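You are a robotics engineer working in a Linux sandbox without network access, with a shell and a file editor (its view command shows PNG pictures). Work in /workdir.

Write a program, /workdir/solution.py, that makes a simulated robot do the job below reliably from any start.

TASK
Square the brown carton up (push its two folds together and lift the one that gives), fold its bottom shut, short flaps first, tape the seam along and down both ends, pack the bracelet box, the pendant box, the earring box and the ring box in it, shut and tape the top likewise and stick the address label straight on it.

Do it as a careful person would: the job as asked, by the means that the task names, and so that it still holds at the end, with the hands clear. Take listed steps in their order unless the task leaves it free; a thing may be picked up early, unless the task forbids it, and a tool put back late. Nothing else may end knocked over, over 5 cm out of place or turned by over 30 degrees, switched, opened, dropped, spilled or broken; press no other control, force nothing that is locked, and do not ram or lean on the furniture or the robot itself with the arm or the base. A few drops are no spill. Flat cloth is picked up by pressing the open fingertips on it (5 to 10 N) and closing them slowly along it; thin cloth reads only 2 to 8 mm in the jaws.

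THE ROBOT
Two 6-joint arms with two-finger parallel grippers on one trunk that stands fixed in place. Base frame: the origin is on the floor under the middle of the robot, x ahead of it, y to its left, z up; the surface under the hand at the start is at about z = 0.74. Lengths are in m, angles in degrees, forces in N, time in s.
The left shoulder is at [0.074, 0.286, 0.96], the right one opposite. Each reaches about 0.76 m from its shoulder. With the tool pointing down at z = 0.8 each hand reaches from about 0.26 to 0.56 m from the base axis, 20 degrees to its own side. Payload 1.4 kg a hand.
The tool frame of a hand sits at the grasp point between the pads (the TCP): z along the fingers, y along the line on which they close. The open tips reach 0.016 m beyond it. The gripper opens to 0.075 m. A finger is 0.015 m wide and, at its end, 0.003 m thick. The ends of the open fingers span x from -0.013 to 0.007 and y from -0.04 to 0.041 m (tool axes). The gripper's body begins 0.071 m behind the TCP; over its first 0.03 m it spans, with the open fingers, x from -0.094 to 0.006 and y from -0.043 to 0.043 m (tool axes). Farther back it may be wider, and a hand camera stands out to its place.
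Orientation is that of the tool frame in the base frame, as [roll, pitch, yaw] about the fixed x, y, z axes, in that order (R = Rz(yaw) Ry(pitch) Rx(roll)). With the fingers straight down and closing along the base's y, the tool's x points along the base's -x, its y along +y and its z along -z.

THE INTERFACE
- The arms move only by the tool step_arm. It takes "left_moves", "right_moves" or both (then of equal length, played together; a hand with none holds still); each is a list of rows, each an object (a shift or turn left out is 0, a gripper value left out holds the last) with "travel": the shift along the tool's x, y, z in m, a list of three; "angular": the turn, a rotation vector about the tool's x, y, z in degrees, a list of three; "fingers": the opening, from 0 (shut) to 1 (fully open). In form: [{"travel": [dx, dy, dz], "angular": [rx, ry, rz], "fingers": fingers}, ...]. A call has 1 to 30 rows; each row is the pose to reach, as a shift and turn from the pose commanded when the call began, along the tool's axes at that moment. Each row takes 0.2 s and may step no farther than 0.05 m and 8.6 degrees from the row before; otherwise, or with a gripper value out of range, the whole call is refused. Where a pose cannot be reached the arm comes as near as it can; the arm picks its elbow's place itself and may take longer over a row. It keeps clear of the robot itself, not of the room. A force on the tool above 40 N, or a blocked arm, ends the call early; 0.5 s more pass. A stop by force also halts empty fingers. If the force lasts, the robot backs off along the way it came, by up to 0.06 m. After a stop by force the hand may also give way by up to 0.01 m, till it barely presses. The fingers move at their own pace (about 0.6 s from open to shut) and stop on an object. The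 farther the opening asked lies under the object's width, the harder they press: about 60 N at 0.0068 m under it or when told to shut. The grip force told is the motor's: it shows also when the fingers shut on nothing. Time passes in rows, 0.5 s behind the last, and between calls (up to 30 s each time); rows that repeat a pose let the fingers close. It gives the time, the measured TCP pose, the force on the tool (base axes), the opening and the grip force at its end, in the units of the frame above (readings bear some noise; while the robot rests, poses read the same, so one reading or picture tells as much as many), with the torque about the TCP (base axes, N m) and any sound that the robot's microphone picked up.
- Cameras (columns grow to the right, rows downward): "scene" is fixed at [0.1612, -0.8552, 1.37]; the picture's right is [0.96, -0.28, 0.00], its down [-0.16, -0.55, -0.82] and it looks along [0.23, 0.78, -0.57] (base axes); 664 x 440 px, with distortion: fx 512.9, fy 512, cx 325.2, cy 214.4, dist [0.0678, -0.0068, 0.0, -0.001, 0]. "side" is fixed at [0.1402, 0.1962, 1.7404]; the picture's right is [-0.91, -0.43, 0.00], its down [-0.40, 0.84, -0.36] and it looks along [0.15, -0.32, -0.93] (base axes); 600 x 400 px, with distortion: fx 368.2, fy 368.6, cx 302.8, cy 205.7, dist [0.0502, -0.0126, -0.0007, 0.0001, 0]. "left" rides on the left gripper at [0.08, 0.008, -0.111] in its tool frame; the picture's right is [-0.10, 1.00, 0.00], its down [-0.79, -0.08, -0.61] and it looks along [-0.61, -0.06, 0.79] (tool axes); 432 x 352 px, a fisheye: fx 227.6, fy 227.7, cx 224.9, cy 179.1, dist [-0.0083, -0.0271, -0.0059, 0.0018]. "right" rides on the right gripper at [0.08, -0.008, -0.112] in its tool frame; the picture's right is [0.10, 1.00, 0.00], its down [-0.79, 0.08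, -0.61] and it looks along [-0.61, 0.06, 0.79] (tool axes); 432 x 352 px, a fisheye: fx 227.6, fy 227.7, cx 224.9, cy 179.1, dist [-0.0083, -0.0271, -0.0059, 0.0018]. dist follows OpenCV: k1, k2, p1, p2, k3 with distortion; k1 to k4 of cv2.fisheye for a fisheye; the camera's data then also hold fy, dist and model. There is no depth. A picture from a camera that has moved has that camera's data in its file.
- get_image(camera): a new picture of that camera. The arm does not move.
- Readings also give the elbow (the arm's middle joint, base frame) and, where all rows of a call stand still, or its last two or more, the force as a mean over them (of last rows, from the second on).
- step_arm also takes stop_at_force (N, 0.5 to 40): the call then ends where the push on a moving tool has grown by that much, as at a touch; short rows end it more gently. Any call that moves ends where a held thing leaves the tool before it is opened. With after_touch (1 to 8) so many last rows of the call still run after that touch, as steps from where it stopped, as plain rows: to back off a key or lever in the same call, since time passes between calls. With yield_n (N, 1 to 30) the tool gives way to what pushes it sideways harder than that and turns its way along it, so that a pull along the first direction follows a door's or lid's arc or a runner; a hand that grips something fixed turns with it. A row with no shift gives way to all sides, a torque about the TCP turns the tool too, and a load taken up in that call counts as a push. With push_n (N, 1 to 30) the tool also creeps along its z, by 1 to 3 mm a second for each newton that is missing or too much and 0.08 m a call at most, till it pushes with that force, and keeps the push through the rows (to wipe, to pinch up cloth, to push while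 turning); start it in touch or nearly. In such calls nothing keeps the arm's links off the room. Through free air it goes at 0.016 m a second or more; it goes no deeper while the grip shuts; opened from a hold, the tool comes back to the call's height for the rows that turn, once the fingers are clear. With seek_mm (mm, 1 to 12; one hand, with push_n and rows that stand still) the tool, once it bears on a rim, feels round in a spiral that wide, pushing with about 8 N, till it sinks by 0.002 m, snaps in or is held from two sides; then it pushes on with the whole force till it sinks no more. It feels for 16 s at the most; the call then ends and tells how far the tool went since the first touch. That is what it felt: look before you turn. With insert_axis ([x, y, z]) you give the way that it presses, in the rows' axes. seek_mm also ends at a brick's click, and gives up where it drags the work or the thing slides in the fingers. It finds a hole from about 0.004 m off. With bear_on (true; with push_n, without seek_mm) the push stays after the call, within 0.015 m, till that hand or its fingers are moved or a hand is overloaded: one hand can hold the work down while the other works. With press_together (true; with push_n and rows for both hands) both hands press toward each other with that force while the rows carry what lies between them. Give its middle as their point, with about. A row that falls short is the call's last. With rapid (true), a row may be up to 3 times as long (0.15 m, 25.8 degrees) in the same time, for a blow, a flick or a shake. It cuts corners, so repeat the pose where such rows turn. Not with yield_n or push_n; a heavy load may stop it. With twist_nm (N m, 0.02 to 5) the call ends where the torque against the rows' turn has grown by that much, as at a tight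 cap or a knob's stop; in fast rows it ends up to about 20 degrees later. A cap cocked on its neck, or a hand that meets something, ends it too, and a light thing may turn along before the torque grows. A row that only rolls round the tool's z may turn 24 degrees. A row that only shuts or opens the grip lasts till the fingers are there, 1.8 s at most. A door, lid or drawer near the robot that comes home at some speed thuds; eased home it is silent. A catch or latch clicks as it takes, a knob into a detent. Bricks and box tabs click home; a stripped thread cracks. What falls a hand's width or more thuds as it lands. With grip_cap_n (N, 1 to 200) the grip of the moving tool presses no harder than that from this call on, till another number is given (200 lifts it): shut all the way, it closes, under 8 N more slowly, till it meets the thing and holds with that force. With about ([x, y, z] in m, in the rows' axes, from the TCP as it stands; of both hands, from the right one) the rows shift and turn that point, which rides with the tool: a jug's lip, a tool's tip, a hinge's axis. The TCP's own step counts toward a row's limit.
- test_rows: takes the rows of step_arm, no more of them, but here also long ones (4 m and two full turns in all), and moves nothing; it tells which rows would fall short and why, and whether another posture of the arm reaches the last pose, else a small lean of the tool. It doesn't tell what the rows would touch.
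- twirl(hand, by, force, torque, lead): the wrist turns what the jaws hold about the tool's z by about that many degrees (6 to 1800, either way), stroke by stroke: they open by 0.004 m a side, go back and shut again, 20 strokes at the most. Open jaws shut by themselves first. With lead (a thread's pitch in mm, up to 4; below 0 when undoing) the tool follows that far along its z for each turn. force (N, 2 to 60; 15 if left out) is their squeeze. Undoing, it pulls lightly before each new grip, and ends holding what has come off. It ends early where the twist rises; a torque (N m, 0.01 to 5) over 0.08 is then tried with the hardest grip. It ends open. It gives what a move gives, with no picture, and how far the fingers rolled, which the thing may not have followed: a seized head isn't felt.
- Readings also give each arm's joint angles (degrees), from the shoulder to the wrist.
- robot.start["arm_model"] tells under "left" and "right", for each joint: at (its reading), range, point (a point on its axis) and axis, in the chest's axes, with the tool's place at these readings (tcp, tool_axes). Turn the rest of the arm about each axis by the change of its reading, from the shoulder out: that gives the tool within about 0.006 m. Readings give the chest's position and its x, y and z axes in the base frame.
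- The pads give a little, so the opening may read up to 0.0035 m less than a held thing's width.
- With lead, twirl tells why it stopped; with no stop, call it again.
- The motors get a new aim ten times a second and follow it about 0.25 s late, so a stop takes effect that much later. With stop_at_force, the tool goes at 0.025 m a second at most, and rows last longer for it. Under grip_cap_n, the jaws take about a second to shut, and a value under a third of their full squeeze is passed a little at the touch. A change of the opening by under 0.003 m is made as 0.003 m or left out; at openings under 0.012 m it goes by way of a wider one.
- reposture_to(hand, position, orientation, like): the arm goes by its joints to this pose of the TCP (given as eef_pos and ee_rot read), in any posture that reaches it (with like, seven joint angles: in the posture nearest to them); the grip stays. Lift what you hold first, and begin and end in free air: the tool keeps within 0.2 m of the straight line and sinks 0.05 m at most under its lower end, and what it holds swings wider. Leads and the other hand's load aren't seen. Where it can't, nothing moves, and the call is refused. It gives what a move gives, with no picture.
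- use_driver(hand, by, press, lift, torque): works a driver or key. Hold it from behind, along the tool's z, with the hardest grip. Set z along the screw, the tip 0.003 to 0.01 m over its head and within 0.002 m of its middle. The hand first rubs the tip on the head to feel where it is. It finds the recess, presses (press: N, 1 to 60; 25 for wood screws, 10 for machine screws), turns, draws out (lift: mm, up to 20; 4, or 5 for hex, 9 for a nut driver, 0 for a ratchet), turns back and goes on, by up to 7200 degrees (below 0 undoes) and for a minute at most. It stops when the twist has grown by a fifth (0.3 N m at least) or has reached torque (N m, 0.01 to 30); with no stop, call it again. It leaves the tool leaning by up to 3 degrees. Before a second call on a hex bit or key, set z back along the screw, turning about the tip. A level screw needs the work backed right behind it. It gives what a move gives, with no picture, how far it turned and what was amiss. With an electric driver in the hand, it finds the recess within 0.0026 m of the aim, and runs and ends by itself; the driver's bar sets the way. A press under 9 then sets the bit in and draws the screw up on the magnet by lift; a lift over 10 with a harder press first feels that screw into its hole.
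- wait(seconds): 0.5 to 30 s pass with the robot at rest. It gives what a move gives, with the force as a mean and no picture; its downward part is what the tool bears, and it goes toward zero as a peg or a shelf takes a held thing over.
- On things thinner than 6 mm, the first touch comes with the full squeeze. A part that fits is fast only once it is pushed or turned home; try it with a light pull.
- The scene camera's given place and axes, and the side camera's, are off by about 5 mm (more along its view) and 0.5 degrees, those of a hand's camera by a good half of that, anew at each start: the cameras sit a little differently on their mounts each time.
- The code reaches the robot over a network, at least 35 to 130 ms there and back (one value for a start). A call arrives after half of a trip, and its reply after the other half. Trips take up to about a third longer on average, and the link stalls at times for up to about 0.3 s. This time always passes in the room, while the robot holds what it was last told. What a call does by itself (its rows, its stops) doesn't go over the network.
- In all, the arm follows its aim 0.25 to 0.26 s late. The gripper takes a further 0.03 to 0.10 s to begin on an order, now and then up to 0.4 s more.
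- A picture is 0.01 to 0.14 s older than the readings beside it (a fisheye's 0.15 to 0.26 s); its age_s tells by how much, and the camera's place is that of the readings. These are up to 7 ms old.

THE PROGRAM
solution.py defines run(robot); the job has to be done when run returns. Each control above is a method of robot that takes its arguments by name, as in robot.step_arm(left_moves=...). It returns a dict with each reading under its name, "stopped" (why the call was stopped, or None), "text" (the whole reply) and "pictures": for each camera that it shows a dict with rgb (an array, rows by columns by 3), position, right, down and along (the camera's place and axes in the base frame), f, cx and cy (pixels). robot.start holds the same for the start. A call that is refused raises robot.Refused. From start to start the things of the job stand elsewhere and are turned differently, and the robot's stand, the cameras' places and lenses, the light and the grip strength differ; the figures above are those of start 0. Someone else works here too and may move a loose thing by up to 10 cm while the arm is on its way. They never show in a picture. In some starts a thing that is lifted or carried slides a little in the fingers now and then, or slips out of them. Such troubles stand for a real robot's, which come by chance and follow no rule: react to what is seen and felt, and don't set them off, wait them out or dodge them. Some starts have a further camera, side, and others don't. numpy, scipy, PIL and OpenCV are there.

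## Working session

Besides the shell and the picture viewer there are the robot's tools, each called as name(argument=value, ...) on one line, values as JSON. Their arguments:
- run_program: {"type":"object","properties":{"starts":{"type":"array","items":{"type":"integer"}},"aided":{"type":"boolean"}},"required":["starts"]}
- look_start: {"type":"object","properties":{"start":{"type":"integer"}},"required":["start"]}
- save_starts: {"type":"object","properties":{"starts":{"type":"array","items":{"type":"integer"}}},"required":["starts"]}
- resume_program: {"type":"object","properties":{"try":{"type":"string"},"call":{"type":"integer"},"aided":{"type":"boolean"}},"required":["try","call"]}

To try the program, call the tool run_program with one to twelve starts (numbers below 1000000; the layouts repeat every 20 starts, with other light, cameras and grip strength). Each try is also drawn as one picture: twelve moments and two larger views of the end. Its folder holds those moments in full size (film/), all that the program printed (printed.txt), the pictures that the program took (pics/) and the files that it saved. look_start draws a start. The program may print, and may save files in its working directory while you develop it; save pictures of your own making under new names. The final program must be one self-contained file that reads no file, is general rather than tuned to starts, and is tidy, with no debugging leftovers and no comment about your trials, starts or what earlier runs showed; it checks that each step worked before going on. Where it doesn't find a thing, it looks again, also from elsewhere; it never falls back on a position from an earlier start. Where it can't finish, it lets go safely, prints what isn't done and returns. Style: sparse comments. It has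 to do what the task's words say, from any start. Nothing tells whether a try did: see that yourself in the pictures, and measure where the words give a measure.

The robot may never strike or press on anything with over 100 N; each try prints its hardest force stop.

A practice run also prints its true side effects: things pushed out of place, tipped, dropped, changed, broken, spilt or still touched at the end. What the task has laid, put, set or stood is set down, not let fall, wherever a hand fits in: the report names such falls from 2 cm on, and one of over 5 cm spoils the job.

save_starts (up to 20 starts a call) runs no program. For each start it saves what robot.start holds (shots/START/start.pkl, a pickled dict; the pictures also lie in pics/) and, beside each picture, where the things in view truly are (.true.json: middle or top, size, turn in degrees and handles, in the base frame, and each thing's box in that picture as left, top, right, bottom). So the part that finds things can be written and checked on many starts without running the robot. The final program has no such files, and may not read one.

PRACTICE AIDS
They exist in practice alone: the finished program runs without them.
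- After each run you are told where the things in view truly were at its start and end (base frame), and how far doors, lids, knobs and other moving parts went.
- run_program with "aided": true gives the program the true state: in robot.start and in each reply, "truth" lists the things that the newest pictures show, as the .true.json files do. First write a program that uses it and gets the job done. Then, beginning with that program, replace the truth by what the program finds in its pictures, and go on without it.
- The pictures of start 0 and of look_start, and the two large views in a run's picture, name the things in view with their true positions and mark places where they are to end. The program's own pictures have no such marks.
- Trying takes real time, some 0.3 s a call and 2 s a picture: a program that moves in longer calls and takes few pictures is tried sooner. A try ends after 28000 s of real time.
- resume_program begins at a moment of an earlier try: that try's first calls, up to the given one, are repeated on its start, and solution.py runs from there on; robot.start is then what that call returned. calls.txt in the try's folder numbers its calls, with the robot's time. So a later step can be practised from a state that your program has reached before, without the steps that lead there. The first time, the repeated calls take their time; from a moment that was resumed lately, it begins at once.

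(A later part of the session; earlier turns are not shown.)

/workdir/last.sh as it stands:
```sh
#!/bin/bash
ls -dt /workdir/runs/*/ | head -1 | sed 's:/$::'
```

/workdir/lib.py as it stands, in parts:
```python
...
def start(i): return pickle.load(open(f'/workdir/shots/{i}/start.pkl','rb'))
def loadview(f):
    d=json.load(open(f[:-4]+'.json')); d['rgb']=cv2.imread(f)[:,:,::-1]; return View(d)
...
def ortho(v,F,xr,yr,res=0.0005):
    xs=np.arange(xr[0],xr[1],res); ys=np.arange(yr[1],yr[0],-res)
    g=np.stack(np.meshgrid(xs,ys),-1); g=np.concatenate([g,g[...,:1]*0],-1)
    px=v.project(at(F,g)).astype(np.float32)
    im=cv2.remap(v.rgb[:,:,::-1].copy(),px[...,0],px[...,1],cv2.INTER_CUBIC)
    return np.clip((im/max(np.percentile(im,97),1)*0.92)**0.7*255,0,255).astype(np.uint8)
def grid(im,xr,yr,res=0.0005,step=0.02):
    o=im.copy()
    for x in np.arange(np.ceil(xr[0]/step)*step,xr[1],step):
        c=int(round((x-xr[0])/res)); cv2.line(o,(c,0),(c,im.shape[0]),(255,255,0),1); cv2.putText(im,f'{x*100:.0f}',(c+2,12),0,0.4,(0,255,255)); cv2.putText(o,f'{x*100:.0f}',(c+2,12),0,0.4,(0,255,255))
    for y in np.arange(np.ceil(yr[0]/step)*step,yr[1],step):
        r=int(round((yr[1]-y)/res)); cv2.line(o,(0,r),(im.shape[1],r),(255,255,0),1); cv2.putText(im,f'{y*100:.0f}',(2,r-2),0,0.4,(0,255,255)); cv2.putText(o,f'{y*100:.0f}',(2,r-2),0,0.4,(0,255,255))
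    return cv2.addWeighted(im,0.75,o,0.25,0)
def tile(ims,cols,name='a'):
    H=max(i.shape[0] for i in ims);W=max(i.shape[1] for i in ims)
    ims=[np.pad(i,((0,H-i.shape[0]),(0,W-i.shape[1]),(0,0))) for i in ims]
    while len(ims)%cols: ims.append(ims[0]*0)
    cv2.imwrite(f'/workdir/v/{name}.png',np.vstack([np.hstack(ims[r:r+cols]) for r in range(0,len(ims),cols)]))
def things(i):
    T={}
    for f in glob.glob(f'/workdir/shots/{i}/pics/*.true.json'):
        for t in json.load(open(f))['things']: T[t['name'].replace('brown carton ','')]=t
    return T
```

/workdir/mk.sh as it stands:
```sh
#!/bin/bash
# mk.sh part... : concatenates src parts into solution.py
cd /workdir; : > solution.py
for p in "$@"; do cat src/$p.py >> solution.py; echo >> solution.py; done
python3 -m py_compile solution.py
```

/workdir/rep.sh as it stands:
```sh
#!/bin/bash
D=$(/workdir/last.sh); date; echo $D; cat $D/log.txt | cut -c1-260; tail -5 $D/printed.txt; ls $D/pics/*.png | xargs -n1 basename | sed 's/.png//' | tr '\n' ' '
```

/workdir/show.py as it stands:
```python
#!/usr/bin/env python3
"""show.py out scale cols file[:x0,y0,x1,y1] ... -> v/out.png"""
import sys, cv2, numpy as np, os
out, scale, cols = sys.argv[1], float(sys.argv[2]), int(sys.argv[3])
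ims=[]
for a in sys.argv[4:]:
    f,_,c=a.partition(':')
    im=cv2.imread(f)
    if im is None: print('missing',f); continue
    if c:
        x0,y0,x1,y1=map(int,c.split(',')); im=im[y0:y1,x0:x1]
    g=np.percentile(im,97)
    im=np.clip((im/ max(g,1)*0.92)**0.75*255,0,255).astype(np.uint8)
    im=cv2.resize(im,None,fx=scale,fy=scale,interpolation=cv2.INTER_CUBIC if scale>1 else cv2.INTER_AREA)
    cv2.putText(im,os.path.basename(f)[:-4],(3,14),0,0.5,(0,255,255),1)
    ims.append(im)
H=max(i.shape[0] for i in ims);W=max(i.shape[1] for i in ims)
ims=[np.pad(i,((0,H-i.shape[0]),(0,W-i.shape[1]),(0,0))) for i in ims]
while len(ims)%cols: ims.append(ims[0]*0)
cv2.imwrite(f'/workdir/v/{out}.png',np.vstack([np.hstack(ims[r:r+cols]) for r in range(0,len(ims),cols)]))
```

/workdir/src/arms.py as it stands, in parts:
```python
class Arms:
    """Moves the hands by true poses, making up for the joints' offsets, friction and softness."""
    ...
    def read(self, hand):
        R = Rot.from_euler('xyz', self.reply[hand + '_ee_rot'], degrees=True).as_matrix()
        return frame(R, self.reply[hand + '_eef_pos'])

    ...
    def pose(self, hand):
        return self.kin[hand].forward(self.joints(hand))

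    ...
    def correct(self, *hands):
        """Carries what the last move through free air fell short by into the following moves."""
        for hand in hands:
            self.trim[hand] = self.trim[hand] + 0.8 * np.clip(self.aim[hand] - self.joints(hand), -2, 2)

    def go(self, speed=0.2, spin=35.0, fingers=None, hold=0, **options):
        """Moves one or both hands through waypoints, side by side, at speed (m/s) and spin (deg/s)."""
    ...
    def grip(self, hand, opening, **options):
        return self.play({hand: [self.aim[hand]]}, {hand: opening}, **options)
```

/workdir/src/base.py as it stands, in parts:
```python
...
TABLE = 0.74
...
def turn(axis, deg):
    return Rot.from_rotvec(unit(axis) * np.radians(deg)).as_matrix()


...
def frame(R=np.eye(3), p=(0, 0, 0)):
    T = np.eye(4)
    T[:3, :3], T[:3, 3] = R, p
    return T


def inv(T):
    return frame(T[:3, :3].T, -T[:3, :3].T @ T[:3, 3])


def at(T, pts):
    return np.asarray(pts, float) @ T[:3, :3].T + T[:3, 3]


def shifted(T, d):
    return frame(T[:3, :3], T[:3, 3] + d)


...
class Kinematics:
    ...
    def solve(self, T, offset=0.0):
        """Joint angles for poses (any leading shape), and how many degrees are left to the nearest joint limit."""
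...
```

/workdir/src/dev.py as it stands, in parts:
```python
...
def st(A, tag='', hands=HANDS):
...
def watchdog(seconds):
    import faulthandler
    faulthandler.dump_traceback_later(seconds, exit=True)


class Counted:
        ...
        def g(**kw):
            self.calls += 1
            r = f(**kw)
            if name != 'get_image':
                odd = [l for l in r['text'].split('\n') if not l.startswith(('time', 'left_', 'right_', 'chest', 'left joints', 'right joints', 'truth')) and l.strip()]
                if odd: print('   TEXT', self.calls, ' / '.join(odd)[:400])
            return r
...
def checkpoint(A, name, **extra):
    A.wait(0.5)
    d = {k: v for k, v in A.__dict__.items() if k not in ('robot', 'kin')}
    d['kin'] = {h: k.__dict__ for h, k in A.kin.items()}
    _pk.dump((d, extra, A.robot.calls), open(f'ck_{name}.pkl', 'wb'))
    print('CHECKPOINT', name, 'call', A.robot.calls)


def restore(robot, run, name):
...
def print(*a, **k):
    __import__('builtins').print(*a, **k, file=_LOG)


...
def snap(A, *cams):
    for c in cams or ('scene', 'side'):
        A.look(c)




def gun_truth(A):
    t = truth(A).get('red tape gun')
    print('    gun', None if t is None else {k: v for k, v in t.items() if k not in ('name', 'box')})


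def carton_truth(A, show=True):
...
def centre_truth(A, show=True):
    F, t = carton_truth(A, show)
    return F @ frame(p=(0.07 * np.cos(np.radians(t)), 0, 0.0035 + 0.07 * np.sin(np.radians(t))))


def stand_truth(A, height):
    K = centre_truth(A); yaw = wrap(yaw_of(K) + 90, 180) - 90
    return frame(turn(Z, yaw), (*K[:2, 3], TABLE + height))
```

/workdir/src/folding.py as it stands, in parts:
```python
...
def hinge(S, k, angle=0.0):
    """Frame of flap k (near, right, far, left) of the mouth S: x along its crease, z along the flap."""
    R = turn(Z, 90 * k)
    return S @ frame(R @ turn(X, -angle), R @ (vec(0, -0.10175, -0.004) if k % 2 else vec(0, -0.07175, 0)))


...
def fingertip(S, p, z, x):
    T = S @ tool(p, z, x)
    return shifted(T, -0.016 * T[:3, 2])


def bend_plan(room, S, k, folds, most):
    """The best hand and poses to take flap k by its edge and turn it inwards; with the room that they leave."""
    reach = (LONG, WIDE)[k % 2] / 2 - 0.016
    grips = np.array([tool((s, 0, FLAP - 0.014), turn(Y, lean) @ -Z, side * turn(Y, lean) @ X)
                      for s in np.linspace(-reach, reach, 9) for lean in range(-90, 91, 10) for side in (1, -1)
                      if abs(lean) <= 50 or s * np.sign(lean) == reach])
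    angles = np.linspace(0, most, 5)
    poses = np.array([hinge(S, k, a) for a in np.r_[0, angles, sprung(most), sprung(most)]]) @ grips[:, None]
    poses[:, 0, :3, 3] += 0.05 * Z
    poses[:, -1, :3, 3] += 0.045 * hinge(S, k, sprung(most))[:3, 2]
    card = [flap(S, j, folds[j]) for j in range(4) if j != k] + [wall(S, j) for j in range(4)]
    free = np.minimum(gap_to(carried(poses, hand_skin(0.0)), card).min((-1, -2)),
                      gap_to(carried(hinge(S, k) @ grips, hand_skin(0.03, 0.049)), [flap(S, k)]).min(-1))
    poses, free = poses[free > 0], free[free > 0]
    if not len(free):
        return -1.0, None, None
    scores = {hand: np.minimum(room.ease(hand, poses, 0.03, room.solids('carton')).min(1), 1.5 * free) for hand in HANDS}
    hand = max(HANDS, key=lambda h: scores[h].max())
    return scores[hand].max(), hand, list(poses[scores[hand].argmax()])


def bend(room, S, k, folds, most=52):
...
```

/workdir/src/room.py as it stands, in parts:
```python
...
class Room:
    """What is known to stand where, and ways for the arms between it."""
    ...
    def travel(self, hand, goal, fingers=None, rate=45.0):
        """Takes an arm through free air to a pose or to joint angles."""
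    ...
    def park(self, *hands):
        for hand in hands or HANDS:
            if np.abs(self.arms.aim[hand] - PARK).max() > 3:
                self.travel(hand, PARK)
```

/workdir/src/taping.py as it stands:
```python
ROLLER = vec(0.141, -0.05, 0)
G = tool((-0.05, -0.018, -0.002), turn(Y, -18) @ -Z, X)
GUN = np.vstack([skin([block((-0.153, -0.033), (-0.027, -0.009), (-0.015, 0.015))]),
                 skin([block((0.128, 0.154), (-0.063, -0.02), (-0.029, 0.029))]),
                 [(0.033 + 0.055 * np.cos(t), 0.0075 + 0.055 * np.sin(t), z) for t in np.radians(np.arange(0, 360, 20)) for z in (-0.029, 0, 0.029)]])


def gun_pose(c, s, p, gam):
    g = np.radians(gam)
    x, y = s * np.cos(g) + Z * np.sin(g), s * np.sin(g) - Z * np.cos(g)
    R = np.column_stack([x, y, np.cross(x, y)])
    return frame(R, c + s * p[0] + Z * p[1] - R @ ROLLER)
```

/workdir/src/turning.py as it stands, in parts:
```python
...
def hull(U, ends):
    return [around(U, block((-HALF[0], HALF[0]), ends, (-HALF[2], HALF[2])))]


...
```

View /workdir/v/a.png

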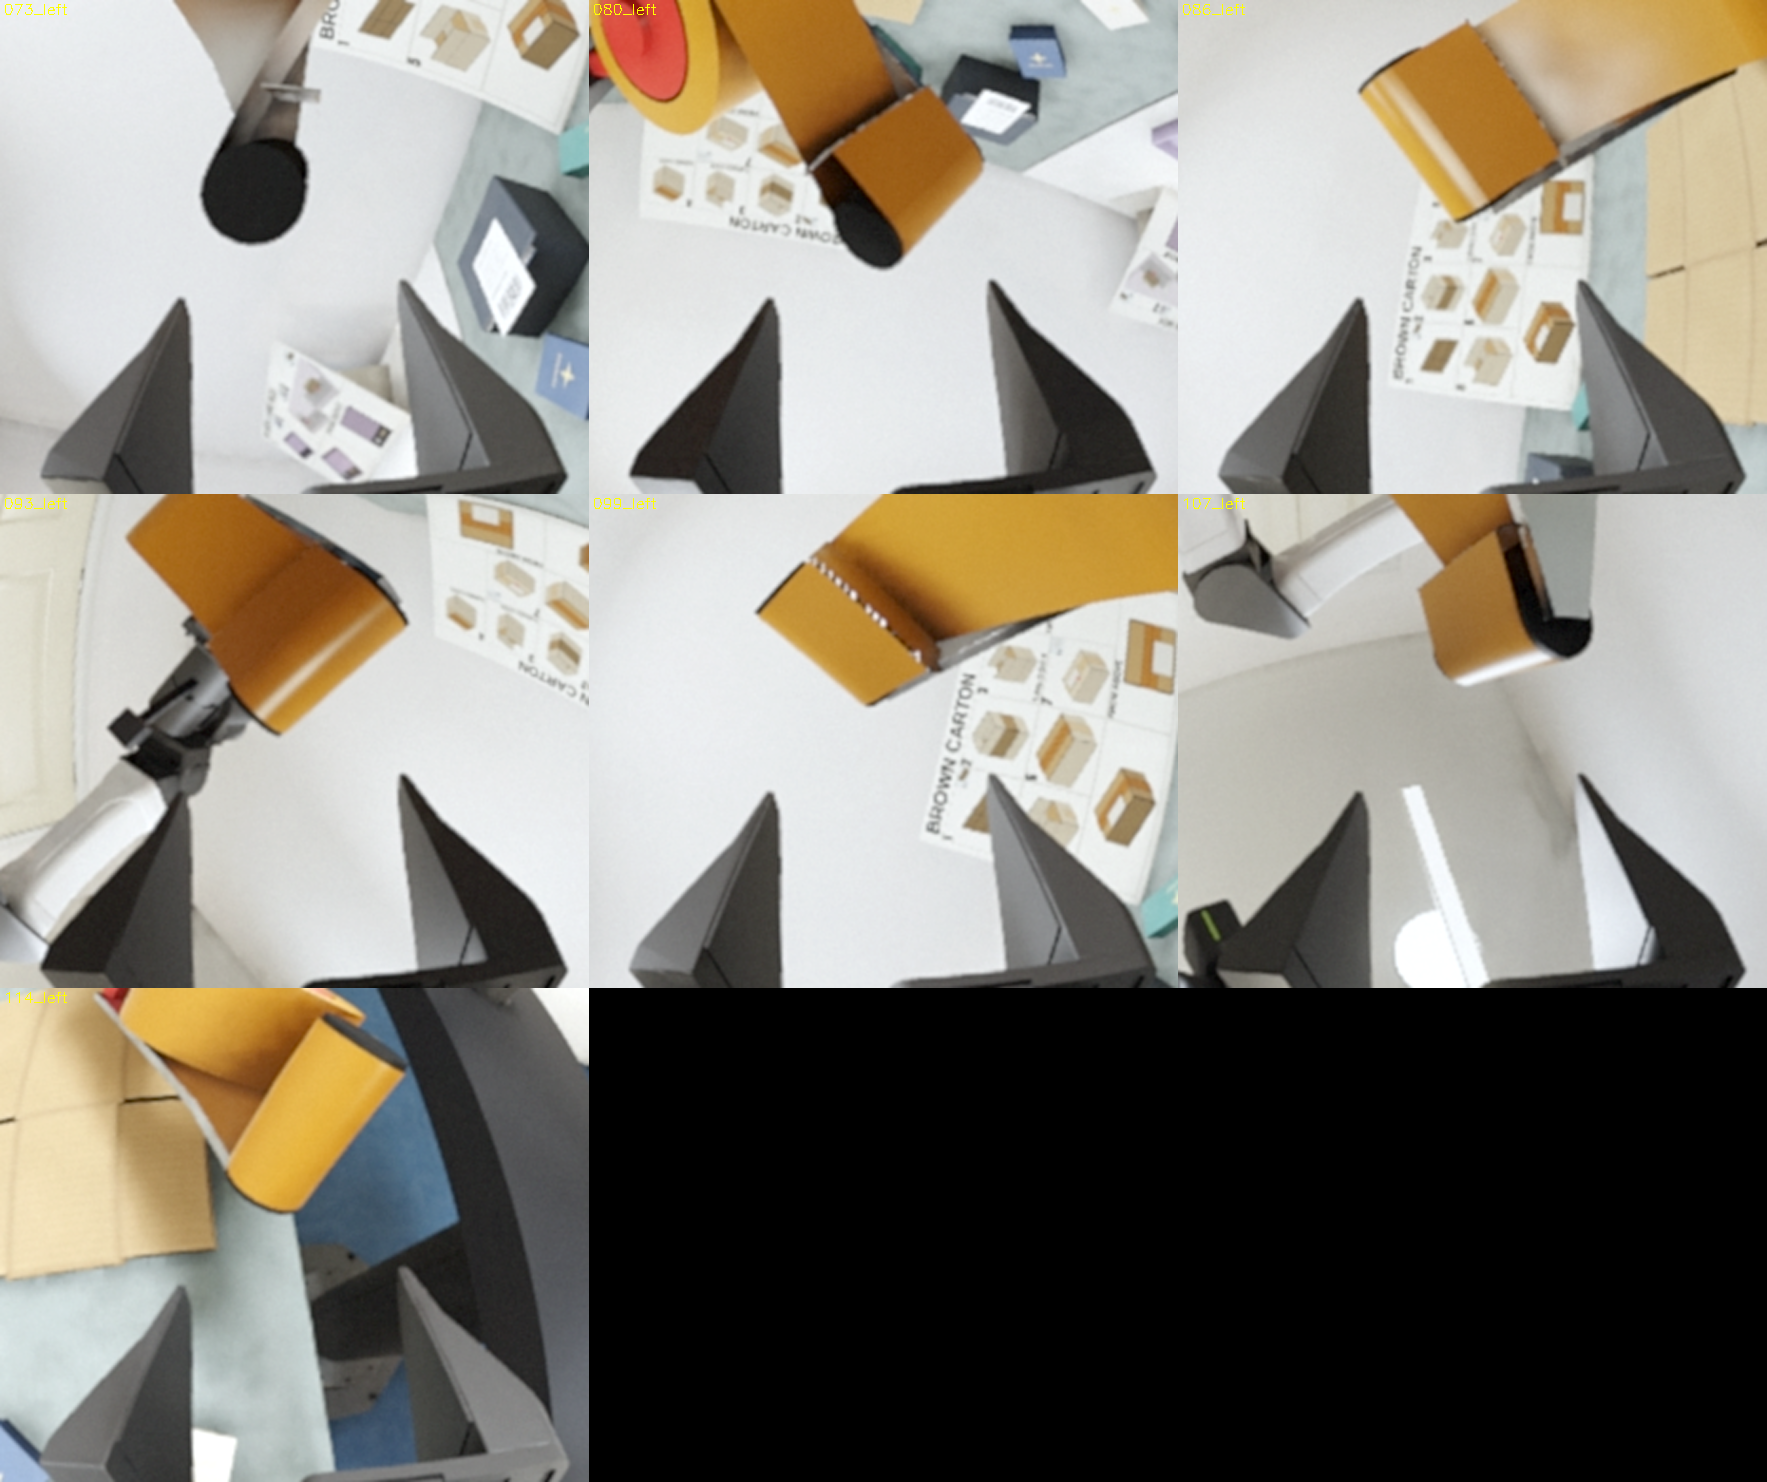

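```bash
cd /workdir; cat > t.py <<'EOF'
exec(open('lib.py').read())
D='runs/044_start17/'
fs=sorted(glob.glob(D+'view*.pkl'),key=lambda f:int(f.split('view')[1][:-4])); ps=sorted(glob.glob(D+'pics/*left.png'))
ims=[]
for k in (0,1):
    v=loadview(ps[k]); v.T,g=pickle.load(open(fs[k],'rb')); P(at(inv(g),v.T[:3,3]))
    im=ortho(v,g@frame(p=(0,0,0.027)),(0.0,0.18),(-0.09,0.08),0.0002); ims.append(grid(im,(0.0,0.18),(-0.09,0.08),0.0002,0.01))
tile(ims,2)
EOF
python3 t.py
```

```text
[ 0.1392 -0.0342  0.1261]
[0.203  0.0305 0.0996]
```

View /workdir/v/a.png

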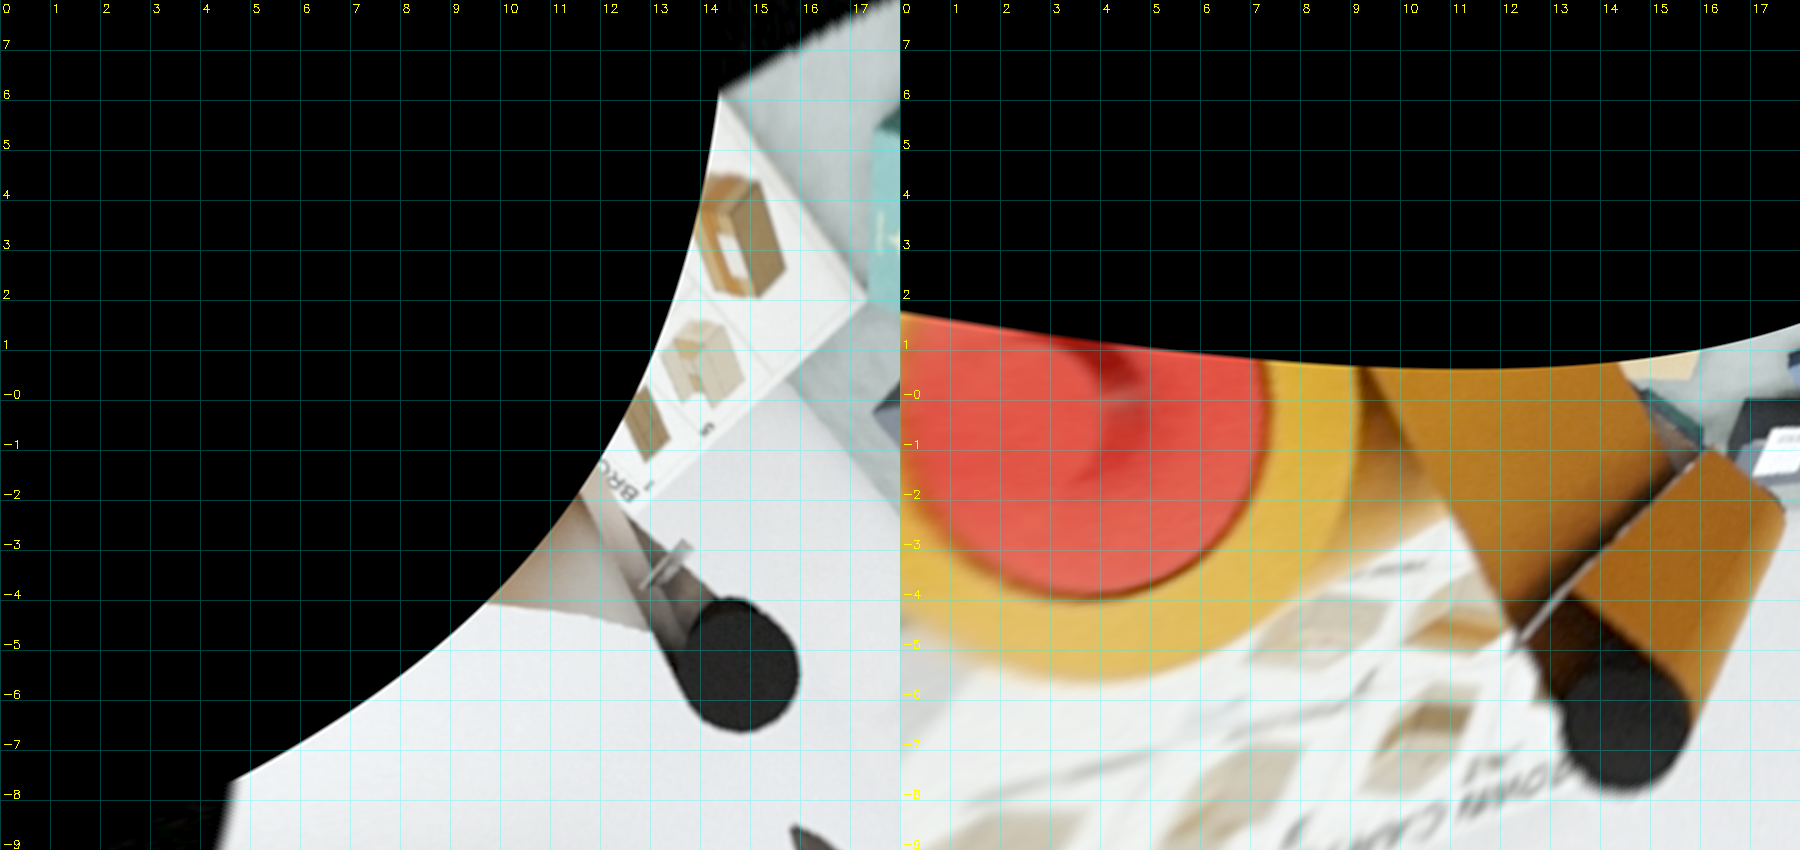

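```bash
cd /workdir
cat >> src/taping.py <<'EOF'


def roller_pose(S, x, z, gam):
    return gun_pose(S[:3, 3], -S[:3, 0], (-x, z), gam) @ G


def pressing(T, force):
    """The wrench at the TCP that gives a force at the roller."""
    return np.r_[force, np.cross(at(T @ inv(G), ROLLER) - T[:3, 3], force)]


def straddle(S, x, z, lean):
    return fingertip(S, (x, 0, z), turn(Y, -lean) @ -Z, -X)
EOF
python3 - <<'EOF'
s=open('src/folding.py').read()
s=s.replace("poses, free = poses[free > 0], free[free > 0]","poses, free = poses[free > -0.004], free[free > -0.004] + 0.004")
open('src/folding.py','w').write(s)
EOF
cat > t.py <<'EOF'
exec(open('lib.py').read())
for p in ('turning','folding','taping'): exec(open(f'src/{p}.py').read())
class R0: start=start(0)
A=Arms(R0); room=Room(A); room.held['right']=at(inv(G),GUN)
S=frame(turn(Z,-62),(0.41,-0.144,TABLE+0.1675))
for x,z in ((0.116,-0.045),(0.116,0),(0.09,0.014),(0,0.014),(-0.1,0.014),(-0.116,-0.045)):
    P(x,z,[(g,int(A.solve('right',roller_pose(S,x,z,g))[1])) for g in range(-45,-151,-15)])
for lean in (0,15,30,45):
    P(lean,[int(A.solve('left',straddle(S,-0.03,z,lean))[1]) for z in (0.08,0)])
for k,folds in ((0,[0,90,0,90]),(2,[45,90,0,90])):
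  for most in (70,75,80):
    g,h,p=bend_plan(room,S,k,folds,most); P(k,most,g,h)
EOF
python3 t.py
```

```text
0.116 -0.045 [(-45, 21), (-60, 29), (-75, 40), (-90, 51), (-105, 43), (-120, 36), (-135, 28), (-150, 22)]
0.116 0 [(-45, 21), (-60, 29), (-75, 40), (-90, 53), (-105, 53), (-120, 45), (-135, 36), (-150, 28)]
0.09 0.014 [(-45, 23), (-60, 32), (-75, 43), (-90, 57), (-105, 55), (-120, 48), (-135, 40), (-150, 33)]
0 0.014 [(-45, 31), (-60, 41), (-75, 55), (-90, 55), (-105, 53), (-120, 51), (-135, 44), (-150, 32)]
-0.1 0.014 [(-45, 39), (-60, 44), (-75, 50), (-90, 54), (-105, 58), (-120, 42), (-135, 30), (-150, 22)]
-0.116 -0.045 [(-45, 29), (-60, 32), (-75, 37), (-90, 42), (-105, 47), (-120, 40), (-135, 29), (-150, 20)]
0 [-99, -69]
15 [-47, -17]
30 [3, 31]
45 [50, 72]
0 70 0.015009571898299063 left
0 75 0.009086864529930384 left
0 80 0.004500000000000043 left
2 70 0.015009571898299063 left
2 75 0.009086864529930384 left
2 80 0.004615730053073292 left
```

```bash
cd /workdir; cat > src/x.py <<'EOF'
def run(robot):
    watchdog(900)
    A,e=restore(robot,'042_start17','short'); snap(A,'side'); room=Room(A)
    room.things['carton']=hull(centre_truth(A),(-0.12,0.12))
    bend(room,stand_truth(A,0.1675),0,[0,90,0,90],80)
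    bend(room,stand_truth(A,0.1675),2,[42,90,0,90],80)
    room.park(); snap(A,'side'); S=stand_truth(A,0.1675)
    checkpoint(A,'long',S=S)
    gun=A.M@frame(turn(Z,21),(0.509,-0.485,0.769)); print(gun[:3,3])
    gun=gun@frame(p=(-0.05,-0.018,0))@frame(turn(Z,10))@frame(p=(0.05,0.018,0))
    T=gun@G; above=shifted(T,-T[:3,2]*0.1)
    room.travel('right',shifted(above,Z*0.04),0.06)
    A.go(right=[above,T],speed=0.1,hold=1); st(A,'at')
    A.grip('right',0); st(A,'grip'); gun_truth(A)
    A.load['right']=(6.5,at(inv(G),(0.03,0,0))); room.held['right']=at(inv(G),GUN)
    A.go(right=shifted(T,Z*0.12),speed=0.08,hold=1); st(A,'lift')
    room.travel('right',roller_pose(S,0.17,-0.03,-70),rate=25); st(A,'up')
    room.travel('left',straddle(S,-0.03,0.08,35),0.075)
    A.go(left=straddle(S,-0.03,0.065,35),hold=1); A.correct('left'); st(A,'over'); snap(A)
    for z in (0.04,0.02,0.0):
        A.go(left=straddle(S,-0.03,z,35),speed=0.05,hold=1,push=dict(left=-Z*(12 if z==0 else 3))); st(A,'press'); carton_truth(A)
    snap(A); S=stand_truth(A,0.1675); gun_truth(A); print(A.pose('right')@inv(G))
    checkpoint(A,'ready',S=S)
EOF
./mk.sh base arms vision survey room carton turning folding taping dev x
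```

```text
(no output)
```

resume_program(try="042_start17", call=148, aided=true)

```text
start 17: the program ran to its end; ended at 334 s after 46 calls; force stops 0; side effects: parcel is still touched; parcel left bottom is still touched; parcel front bottom is still touched; parcel gun is still touched; picture: runs/045_start17/film.png
truly, at the start (base frame, m): brown carton middle [0.468, -0.131, 0.742], turned -91.0 degrees; bracelet box middle [0.666, -0.05, 0.753], turned 44.0 degrees; brown carton inside top [0.426, -0.131, 0.813], turned -91.0 degrees; pendant box middle [0.543, 0.116, 0.755], turned 130.0 degrees; earring box middle [0.398, 0.126, 0.754], turned -22.0 degrees; ring box middle [0.356, 0.236, 0.759], turned -83.0 degrees; address label middle [0.639, 0.101, 0.815], turned -88.0 degrees; brown carton front bottom flap middle [0.384, -0.13, 0.742], turned to 0.0 degrees (shut 90.0, open 0.0); brown carton left bottom flap middle [0.389, -0.1, 0.748], turned to 0.0 degrees (shut 90.0, open 0.0); brown carton back bottom flap middle [0.382, -0.27, 0.751], turned to 0.0 degrees (shut 90.0, open 0.0); care box middle [0.475, 0.455, 0.755], turned -90.0 degrees; brown carton left wall middle [0.469, -0.101, 0.748], turned to 2.0 degrees (shut 90.0, open 0.0); brown carton right bottom flap middle [0.386, -0.3, 0.744], turned to -0.0 degrees (shut 90.0, open 0.0); brown carton back wall middle [0.466, -0.271, 0.751], turned to 178.0 degrees (shut 90.0, open 0.0); brown carton right wall middle [0.466, -0.302, 0.744], turned to 2.0 degrees (shut 90.0, open 0.0); brown carton left top flap middle [0.549, -0.103, 0.748], turned to 0.0 degrees (shut 90.0, open 0.0)
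truly, at the end (base frame, m): brown carton middle [0.409, -0.137, 0.859], turned -59.0 degrees; bracelet box middle [0.666, -0.05, 0.753], turned 44.0 degrees; brown carton inside top [0.47, -0.1, 0.901], turned -59.0 degrees; pendant box middle [0.543, 0.116, 0.755], turned 130.0 degrees; earring box middle [0.398, 0.126, 0.754], turned -22.0 degrees; ring box middle [0.356, 0.236, 0.759], turned -83.0 degrees; address label middle [0.639, 0.101, 0.815], turned -88.0 degrees; brown carton front bottom flap middle [0.427, -0.126, 0.935], turned to 37.6 degrees (shut 90.0, open 0.0); brown carton left bottom flap middle [0.436, -0.044, 0.904], turned to 89.3 degrees (shut 90.0, open 0.0); red tape gun middle [0.584, -0.329, 0.987], turned 129.0 degrees; brown carton left wall middle [0.418, -0.013, 0.859], turned to 89.4 degrees (shut 90.0, open 0.0); brown carton back bottom flap middle [0.521, -0.072, 0.94], turned to 22.8 degrees (shut 90.0, open 0.0); brown carton right bottom flap middle [0.505, -0.157, 0.904], turned to 89.1 degrees (shut 90.0, open 0.0); brown carton back wall middle [0.533, -0.064, 0.859], turned to 90.6 degrees (shut 90.0, open 0.0); brown carton right wall middle [0.523, -0.188, 0.859], turned to 89.4 degrees (shut 90.0, open 0.0); brown carton front top flap middle [0.407, -0.138, 0.775], turned to -2.1 degrees (shut 90.0, open 0.0)
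truly, parts that move: brown carton front bottom flap turns from 90 (shut) to 0 (open) degrees: 0 at the start, -0.4 to 75.7 on the way, 37.6 at the end; brown carton left bottom flap turns from 90 (shut) to 0 (open) degrees: 0 at the start, 0 to 144.1 on the way, 89.3 at the end; brown carton back bottom flap turns from 90 (shut) to 0 (open) degrees: 0 at the start, -0.6 to 50.4 on the way, 22.8 at the end; brown carton left wall turns from 90 (shut) to 0 (open) degrees: 2 at the start, 2 to 92.6 on the way, 89.4 at the end; brown carton right bottom flap turns from 90 (shut) to 0 (open) degrees: -0 at the start, -0 to 148.3 on the way, 89.1 at the end; brown carton back wall turns from 90 (shut) to 0 (open) degrees: 178 at the start, 87.4 to 178 on the way, 90.6 at the end; brown carton right wall turns from 90 (shut) to 0 (open) degrees: 2 at the start, 2 to 92.6 on the way, 89.4 at the end; brown carton left top flap turns from 90 (shut) to 0 (open) degrees: 0 at the start, 0 to 0 on the way, -0 at the end
```

```bash
cd /workdir; ./rep.sh | grep -v route | cut -c1-200; D=$(./last.sh); ./show.py a 1.4 2 $(ls $D/pics/*.png | tail -4)
```

```text
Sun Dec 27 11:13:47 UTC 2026
/workdir/runs/045_start17
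    carton c[ 0.409 -0.143  0.859] rpy[-90.   -0.1 -59.5] skew 87 bot[-0.4, 89.5, -0.6, 86.8] top[-0.4, -0.0, nan, nan] n8 err0.6
    carton c[ 0.409 -0.143  0.859] rpy[-90.   -0.1 -59.5] skew 87 bot[-0.4, 89.5, -0.6, 86.8] top[-0.4, -0.0, nan, nan] n8 err0.6
bend 0 left 0.004303373334960181
[262.4] in stop=None | l p[ 0.305 -0.105  0.951] lag[ -1   6 -14] 2.9d F[-1  0  3] w29.4
[263.7] grip stop=None | l p[ 0.306 -0.109  0.956] lag[-1  1 -9] 1.4d F[ 3 -5 -1] w2.6
    carton c[ 0.405 -0.147  0.859] rpy[-90.   -0.  -60.6] skew 87 bot[-0.1, 89.5, -0.6, 86.8] top[-0.1, nan, nan, -0.0] n10 err0.6
[265.5] bend stop=None | l p[ 0.328 -0.099  0.959] lag[ 5  1 -2] 2.4d F[-4  2  4] w2.6
    carton c[ 0.418 -0.145  0.865] rpy[-92.3  -1.8 -59.7] skew 90 bot[14.9, 89.5, -0.6, 86.8] top[-0.1, nan, nan, -0.0] n10 err0.7
[267.3] bend stop=None | l p[ 0.342 -0.091  0.952] lag[4 1 0] 2.5d F[-4  1  5] w2.6
    carton c[ 0.418 -0.144  0.865] rpy[-92.7  -1.9 -59.9] skew 90 bot[34.6, 89.5, -0.6, 86.8] top[-0.1, nan, nan, -0.0] n10 err0.7
[269.1] bend stop=None | l p[ 0.352 -0.084  0.94 ] lag[3 1 3] 2.9d F[-2  0  5] w2.6
    carton c[ 0.418 -0.142  0.866] rpy[-93.   -1.9 -60.3] skew 90 bot[54.4, 89.5, -0.6, 87.4] top[-0.1, nan, nan, -0.0] n10 err0.6
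[270.9] bend stop=None | l p[ 0.356 -0.082  0.921] lag[ 1 -1  4] 2.7d F[-4  1  7] w2.6
    carton c[ 0.415 -0.142  0.863] rpy[-91.9  -1.2 -60.6] skew 88 bot[75.7, 89.5, -0.6, 89.1] top[-0.1, nan, 2.9, -0.0] n10 err0.7
    carton c[ 0.418 -0.14   0.859] rpy[-89.9  -0.1 -59.6] skew 88 bot[42.9, 89.5, -0.6, 88.3] top[-0.0, nan, nan, -0.0] n10 err0.6
    carton c[ 0.419 -0.14   0.859] rpy[-89.9   0.  -59.5] skew 88 bot[37.6, 89.5, -0.6, 88.2] top[-0.0, nan, nan, -0.0] n10 err0.7
    carton c[ 0.419 -0.14   0.859] rpy[-89.9   0.  -59.5] skew 88 bot[37.6, 89.5, -0.6, 88.2] top[-0.0, nan, nan, -0.0] n10 err0.7
bend 2 left 0.004615730053073292
[281.6] in stop=None | l p[ 0.438 -0.031  0.956] lag[-1  3 -9] 1.8d F[-1 -1  4] w29.4
[282.9] grip stop=None | l p[ 0.439 -0.032  0.958] lag[ 0  2 -7] 1.2d F[ 6 -3  0] w2.6
    carton c[ 0.416 -0.141  0.859] rpy[-90.   -0.1 -59.8] skew 88 bot[37.5, 89.5, -0.5, 88.2] top[nan, nan, 1.0, -0.0] n10 err0.7
[284.9] bend stop=None | l p[ 0.422 -0.045  0.957] lag[ 0 -1 -4] 1.5d F[ 6 -4  1] w2.6
    carton c[ 0.413 -0.144  0.86 ] rpy[-89.1  -0.3 -60.9] skew 87 bot[37.5, 89.5, 17.9, 88.3] top[nan, nan, 1.0, -0.0] n10 err0.6
[287.0] bend stop=None | l p[ 0.41  -0.053  0.948] lag[ 3  0 -3] 0.9d F[1 1 6] w2.6
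    carton c[ 0.414 -0.143  0.86 ] rpy[-89.7  -0.3 -61. ] skew 87 bot[37.5, 89.5, 39.2, 88.3] top[nan, nan, 1.0, -0.0] n10 err0.6
[289.0] bend stop=None | l p[ 0.398 -0.07   0.954] lag[  2 -11  17] 5.4d F[-1  2 10] w2.6
    carton c[ 0.418 -0.159  0.876] rpy[-81.8  -5.1 -62.9] skew 87 bot[37.5, 89.5, 50.1, 88.3] top[nan, nan, 1.0, -0.0] n10 err0.7
[291.2] bend stop=None | l p[ 0.39  -0.078  0.959] lag[  0 -16  41] 11.6d F[ 0 -1  9] w2.6
    carton c[ 0.437 -0.163  0.894] rpy[-61.3 -12.4 -64.7] skew 87 bot[37.5, 89.5, 50.4, 88.3] top[nan, nan, 1.0, -0.0] n10 err0.5
    carton c[ 0.458 -0.158  0.883] rpy[-72.   -6.4 -59.6] skew 93 bot[37.4, 89.4, 28.1, 88.7] top[nan, nan, 1.0, -0.0] n10 err0.7
    carton c[ 0.436 -0.148  0.859] rpy[-90.   -0.1 -35.8] skew 89 bot[37.3, 89.2, 26.3, 86.9] top[nan, nan, 0.9, -0.0] n10 err0.7
    carton c[ 0.452 -0.108  0.859] rpy[-90.   -0.1 -55.1] skew 89 bot[37.3, 89.2, 22.9, 86.8] top[1.2, -0.0, nan, nan] n8 err0.6
CHECKPOINT long call 178
[ 0.5249 -0.4792  0.769 ]
[310.2] at stop=None | l p[0.308 0.389 0.997] lag[ 2 -1  1] 1.7d F[-1  0  2] w29.7 | r p[ 0.482 -0.516  0.767] lag[-3 -1  0] 0.3d F[-1  0  4] w59.7
[311.5] grip stop=None | l p[0.308 0.389 0.997] lag[ 2 -1  1] 1.7d F[ 0 -1  1] w29.7 | r p[ 0.485 -0.518  0.767] lag[ 0 -4  0] 0.9d F[-5  2  3] w21.8
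    gun {'centre': [0.505, -0.481, 0.769], 'size': [0.307, 0.125, 0.058], 'yaw': 30.0, 'tilt': 0, 'foot_top_z': [0.74, 0.798], 'handles': [[0.434, -0.543, 0.769]]}
[314.1] lift stop=None | l p[0.308 0.389 0.997] lag[ 2 -1  0] 1.8d F[-2  0  1] w29.7 | r p[ 0.485 -0.514  0.886] lag[-1  0 -1] 0.3d F[ 0  0 -8] w21.8
[323.2] up stop=None | l p[0.308 0.389 0.997] lag[ 2 -1  0] 1.8d F[-1 -1  1] w29.7 | r p[ 0.604 -0.321  1.046] lag[-3  5  0] 1.7d F[12 -4 -2] w21.8
[329.1] over stop=None | l p[ 0.432 -0.079  0.97 ] lag[  1  -2 -16] 2.4d F[ 10 -10   4] w74.9 | r p[ 0.604 -0.323  1.043] lag[-2  3 -3] 1.0d F[10 -4 -4] w21.8
[330.6] press stop=None | l p[ 0.428 -0.081  0.951] lag[ -3  -3 -10] 1.4d F[ 8 -8  5] w74.9 | r p[ 0.604 -0.323  1.044] lag[-2  3 -2] 0.9d F[10 -4 -3] w21.8
    carton c[ 0.457 -0.106  0.859] rpy[-89.9  -0.1 -55.3] skew 89 bot[43.5, 89.2, 22.8, 87.1] top[nan, nan, nan, -0.0] n9 err0.6
[331.8] press stop=None | l p[ 0.429 -0.081  0.938] lag[-2 -4 -3] 1.0d F[ 5 -6  6] w74.9 | r p[ 0.604 -0.323  1.044] lag[-2  3 -2] 0.9d F[10 -2 -2] w21.8
    carton c[ 0.468 -0.1    0.859] rpy[-89.8  -0.  -57. ] skew 89 bot[44.0, 89.2, 22.8, 86.9] top[nan, nan, nan, -0.0] n9 err0.4
[333.0] press stop=None | l p[ 0.431 -0.083  0.923] lag[ 1 -5  3] 1.5d F[-2  1 15] w74.9 | r p[ 0.604 -0.323  1.043] lag[-3  3 -3] 1.1d F[ 9 -3 -4] w21.8
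    carton c[ 0.48  -0.095  0.859] rpy[-90.    0.  -58.1] skew 89 bot[37.7, 89.1, 22.8, 89.3] top[-2.1, nan, nan, nan] n9 err0.5
    carton c[ 0.48  -0.095  0.859] rpy[-90.    0.  -58.1] skew 89 bot[37.7, 89.1, 22.8, 89.3] top[-2.1, nan, nan, nan] n9 err0.5
    gun {'centre': [0.585, -0.329, 0.987], 'size': [0.307, 0.125, 0.058], 'yaw': 129.0, 'tilt': 88, 'foot_top_z': [0.82, 1.153], 'handles': [[0.596, -0.341, 1.08]]}
[[-0.2134  0.5365 -0.8165  0.6013]
 [ 0.2856 -0.7649 -0.5773 -0.3235]
 [-0.9343 -0.3564  0.01    0.9901]
 [ 0.      0.      0.      1.    ]]
CHECKPOINT ready call 194
188_side 198_scene 202_side 212_scene 216_side 218_side 230_scene 231_side 235_scene 236_side 
```

View /workdir/v/a.png

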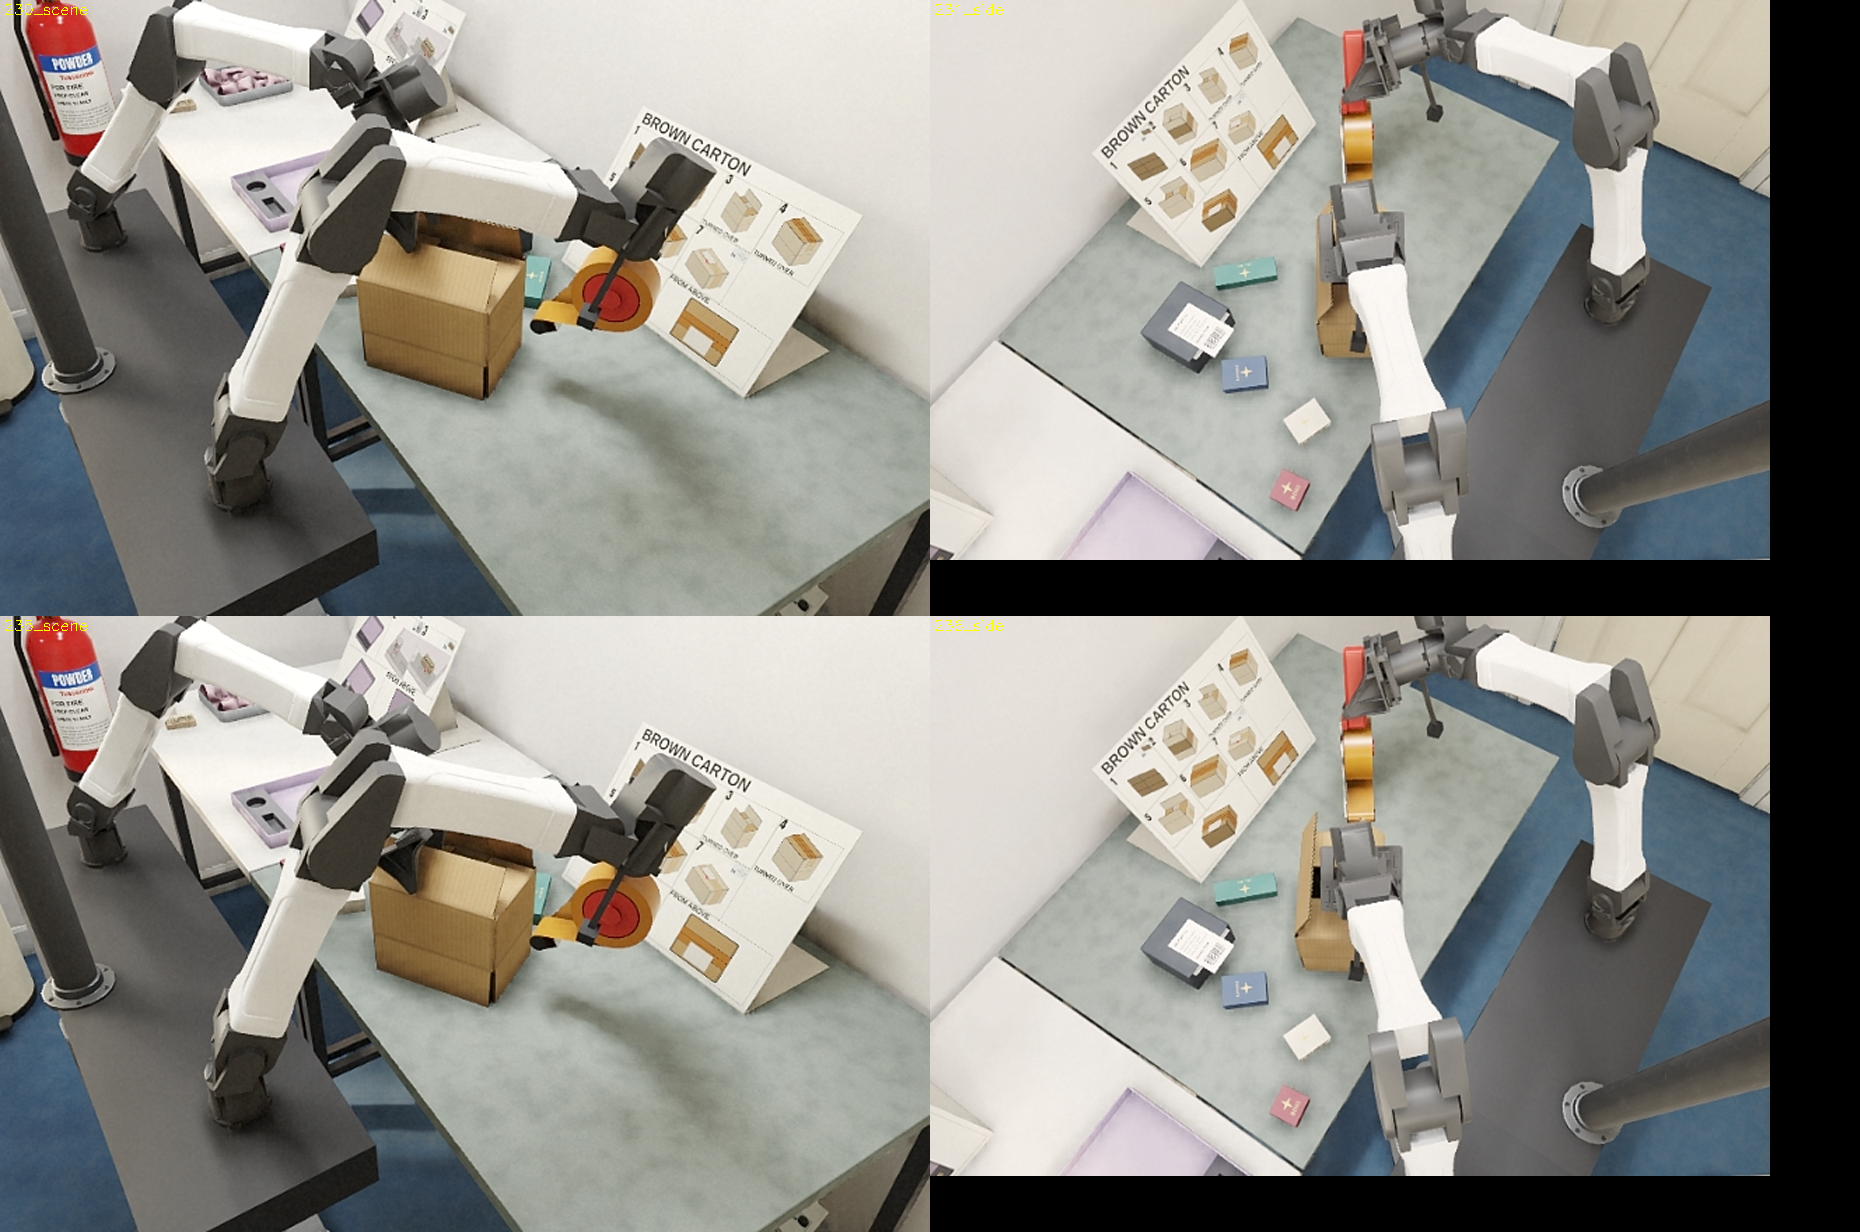

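```bash
cd /workdir; D=$(./last.sh); ./show.py a 3.5 2 $D/pics/198_scene.png:210,80,430,300 $D/pics/212_scene.png:210,80,430,300; cat > t.py <<'EOF'
exec(open('lib.py').read())
for p in ('turning','folding','taping'): exec(open(f'src/{p}.py').read())
class R0: start=start(0)
A=Arms(R0); room=Room(A)
S=frame(turn(Z,-59.5),(0.42,-0.14,TABLE+0.1675))
for most in (68,80):
  for k,folds in ((0,[0,90,0,90]),(2,[42,90,0,90])):
    g,h,p=bend_plan(room,S,k,folds,most); P(k,most,g,h,(inv(hinge(S,k))@p[1])[:3].T)
EOF
python3 t.py
```

```text
0 68 0.017917006514937925 left [[-0.1736 -0.     -0.9848]
 [ 0.      1.      0.    ]
 [ 0.9848 -0.     -0.1736]
 [-0.084   0.      0.0575]]
2 68 0.01791700651493793 left [[ 0.1736 -0.     -0.9848]
 [ 0.     -1.      0.    ]
 [-0.9848  0.     -0.1736]
 [ 0.084   0.      0.0575]]
0 80 0.004500000000000043 left [[-0.     -0.     -1.    ]
 [ 0.      1.      0.    ]
 [ 1.      0.     -0.    ]
 [-0.084   0.      0.0575]]
2 80 0.004615730053073292 left [[ 0.5    -0.     -0.866 ]
 [ 0.     -1.      0.    ]
 [-0.866  -0.     -0.5   ]
 [ 0.084   0.      0.0575]]
```

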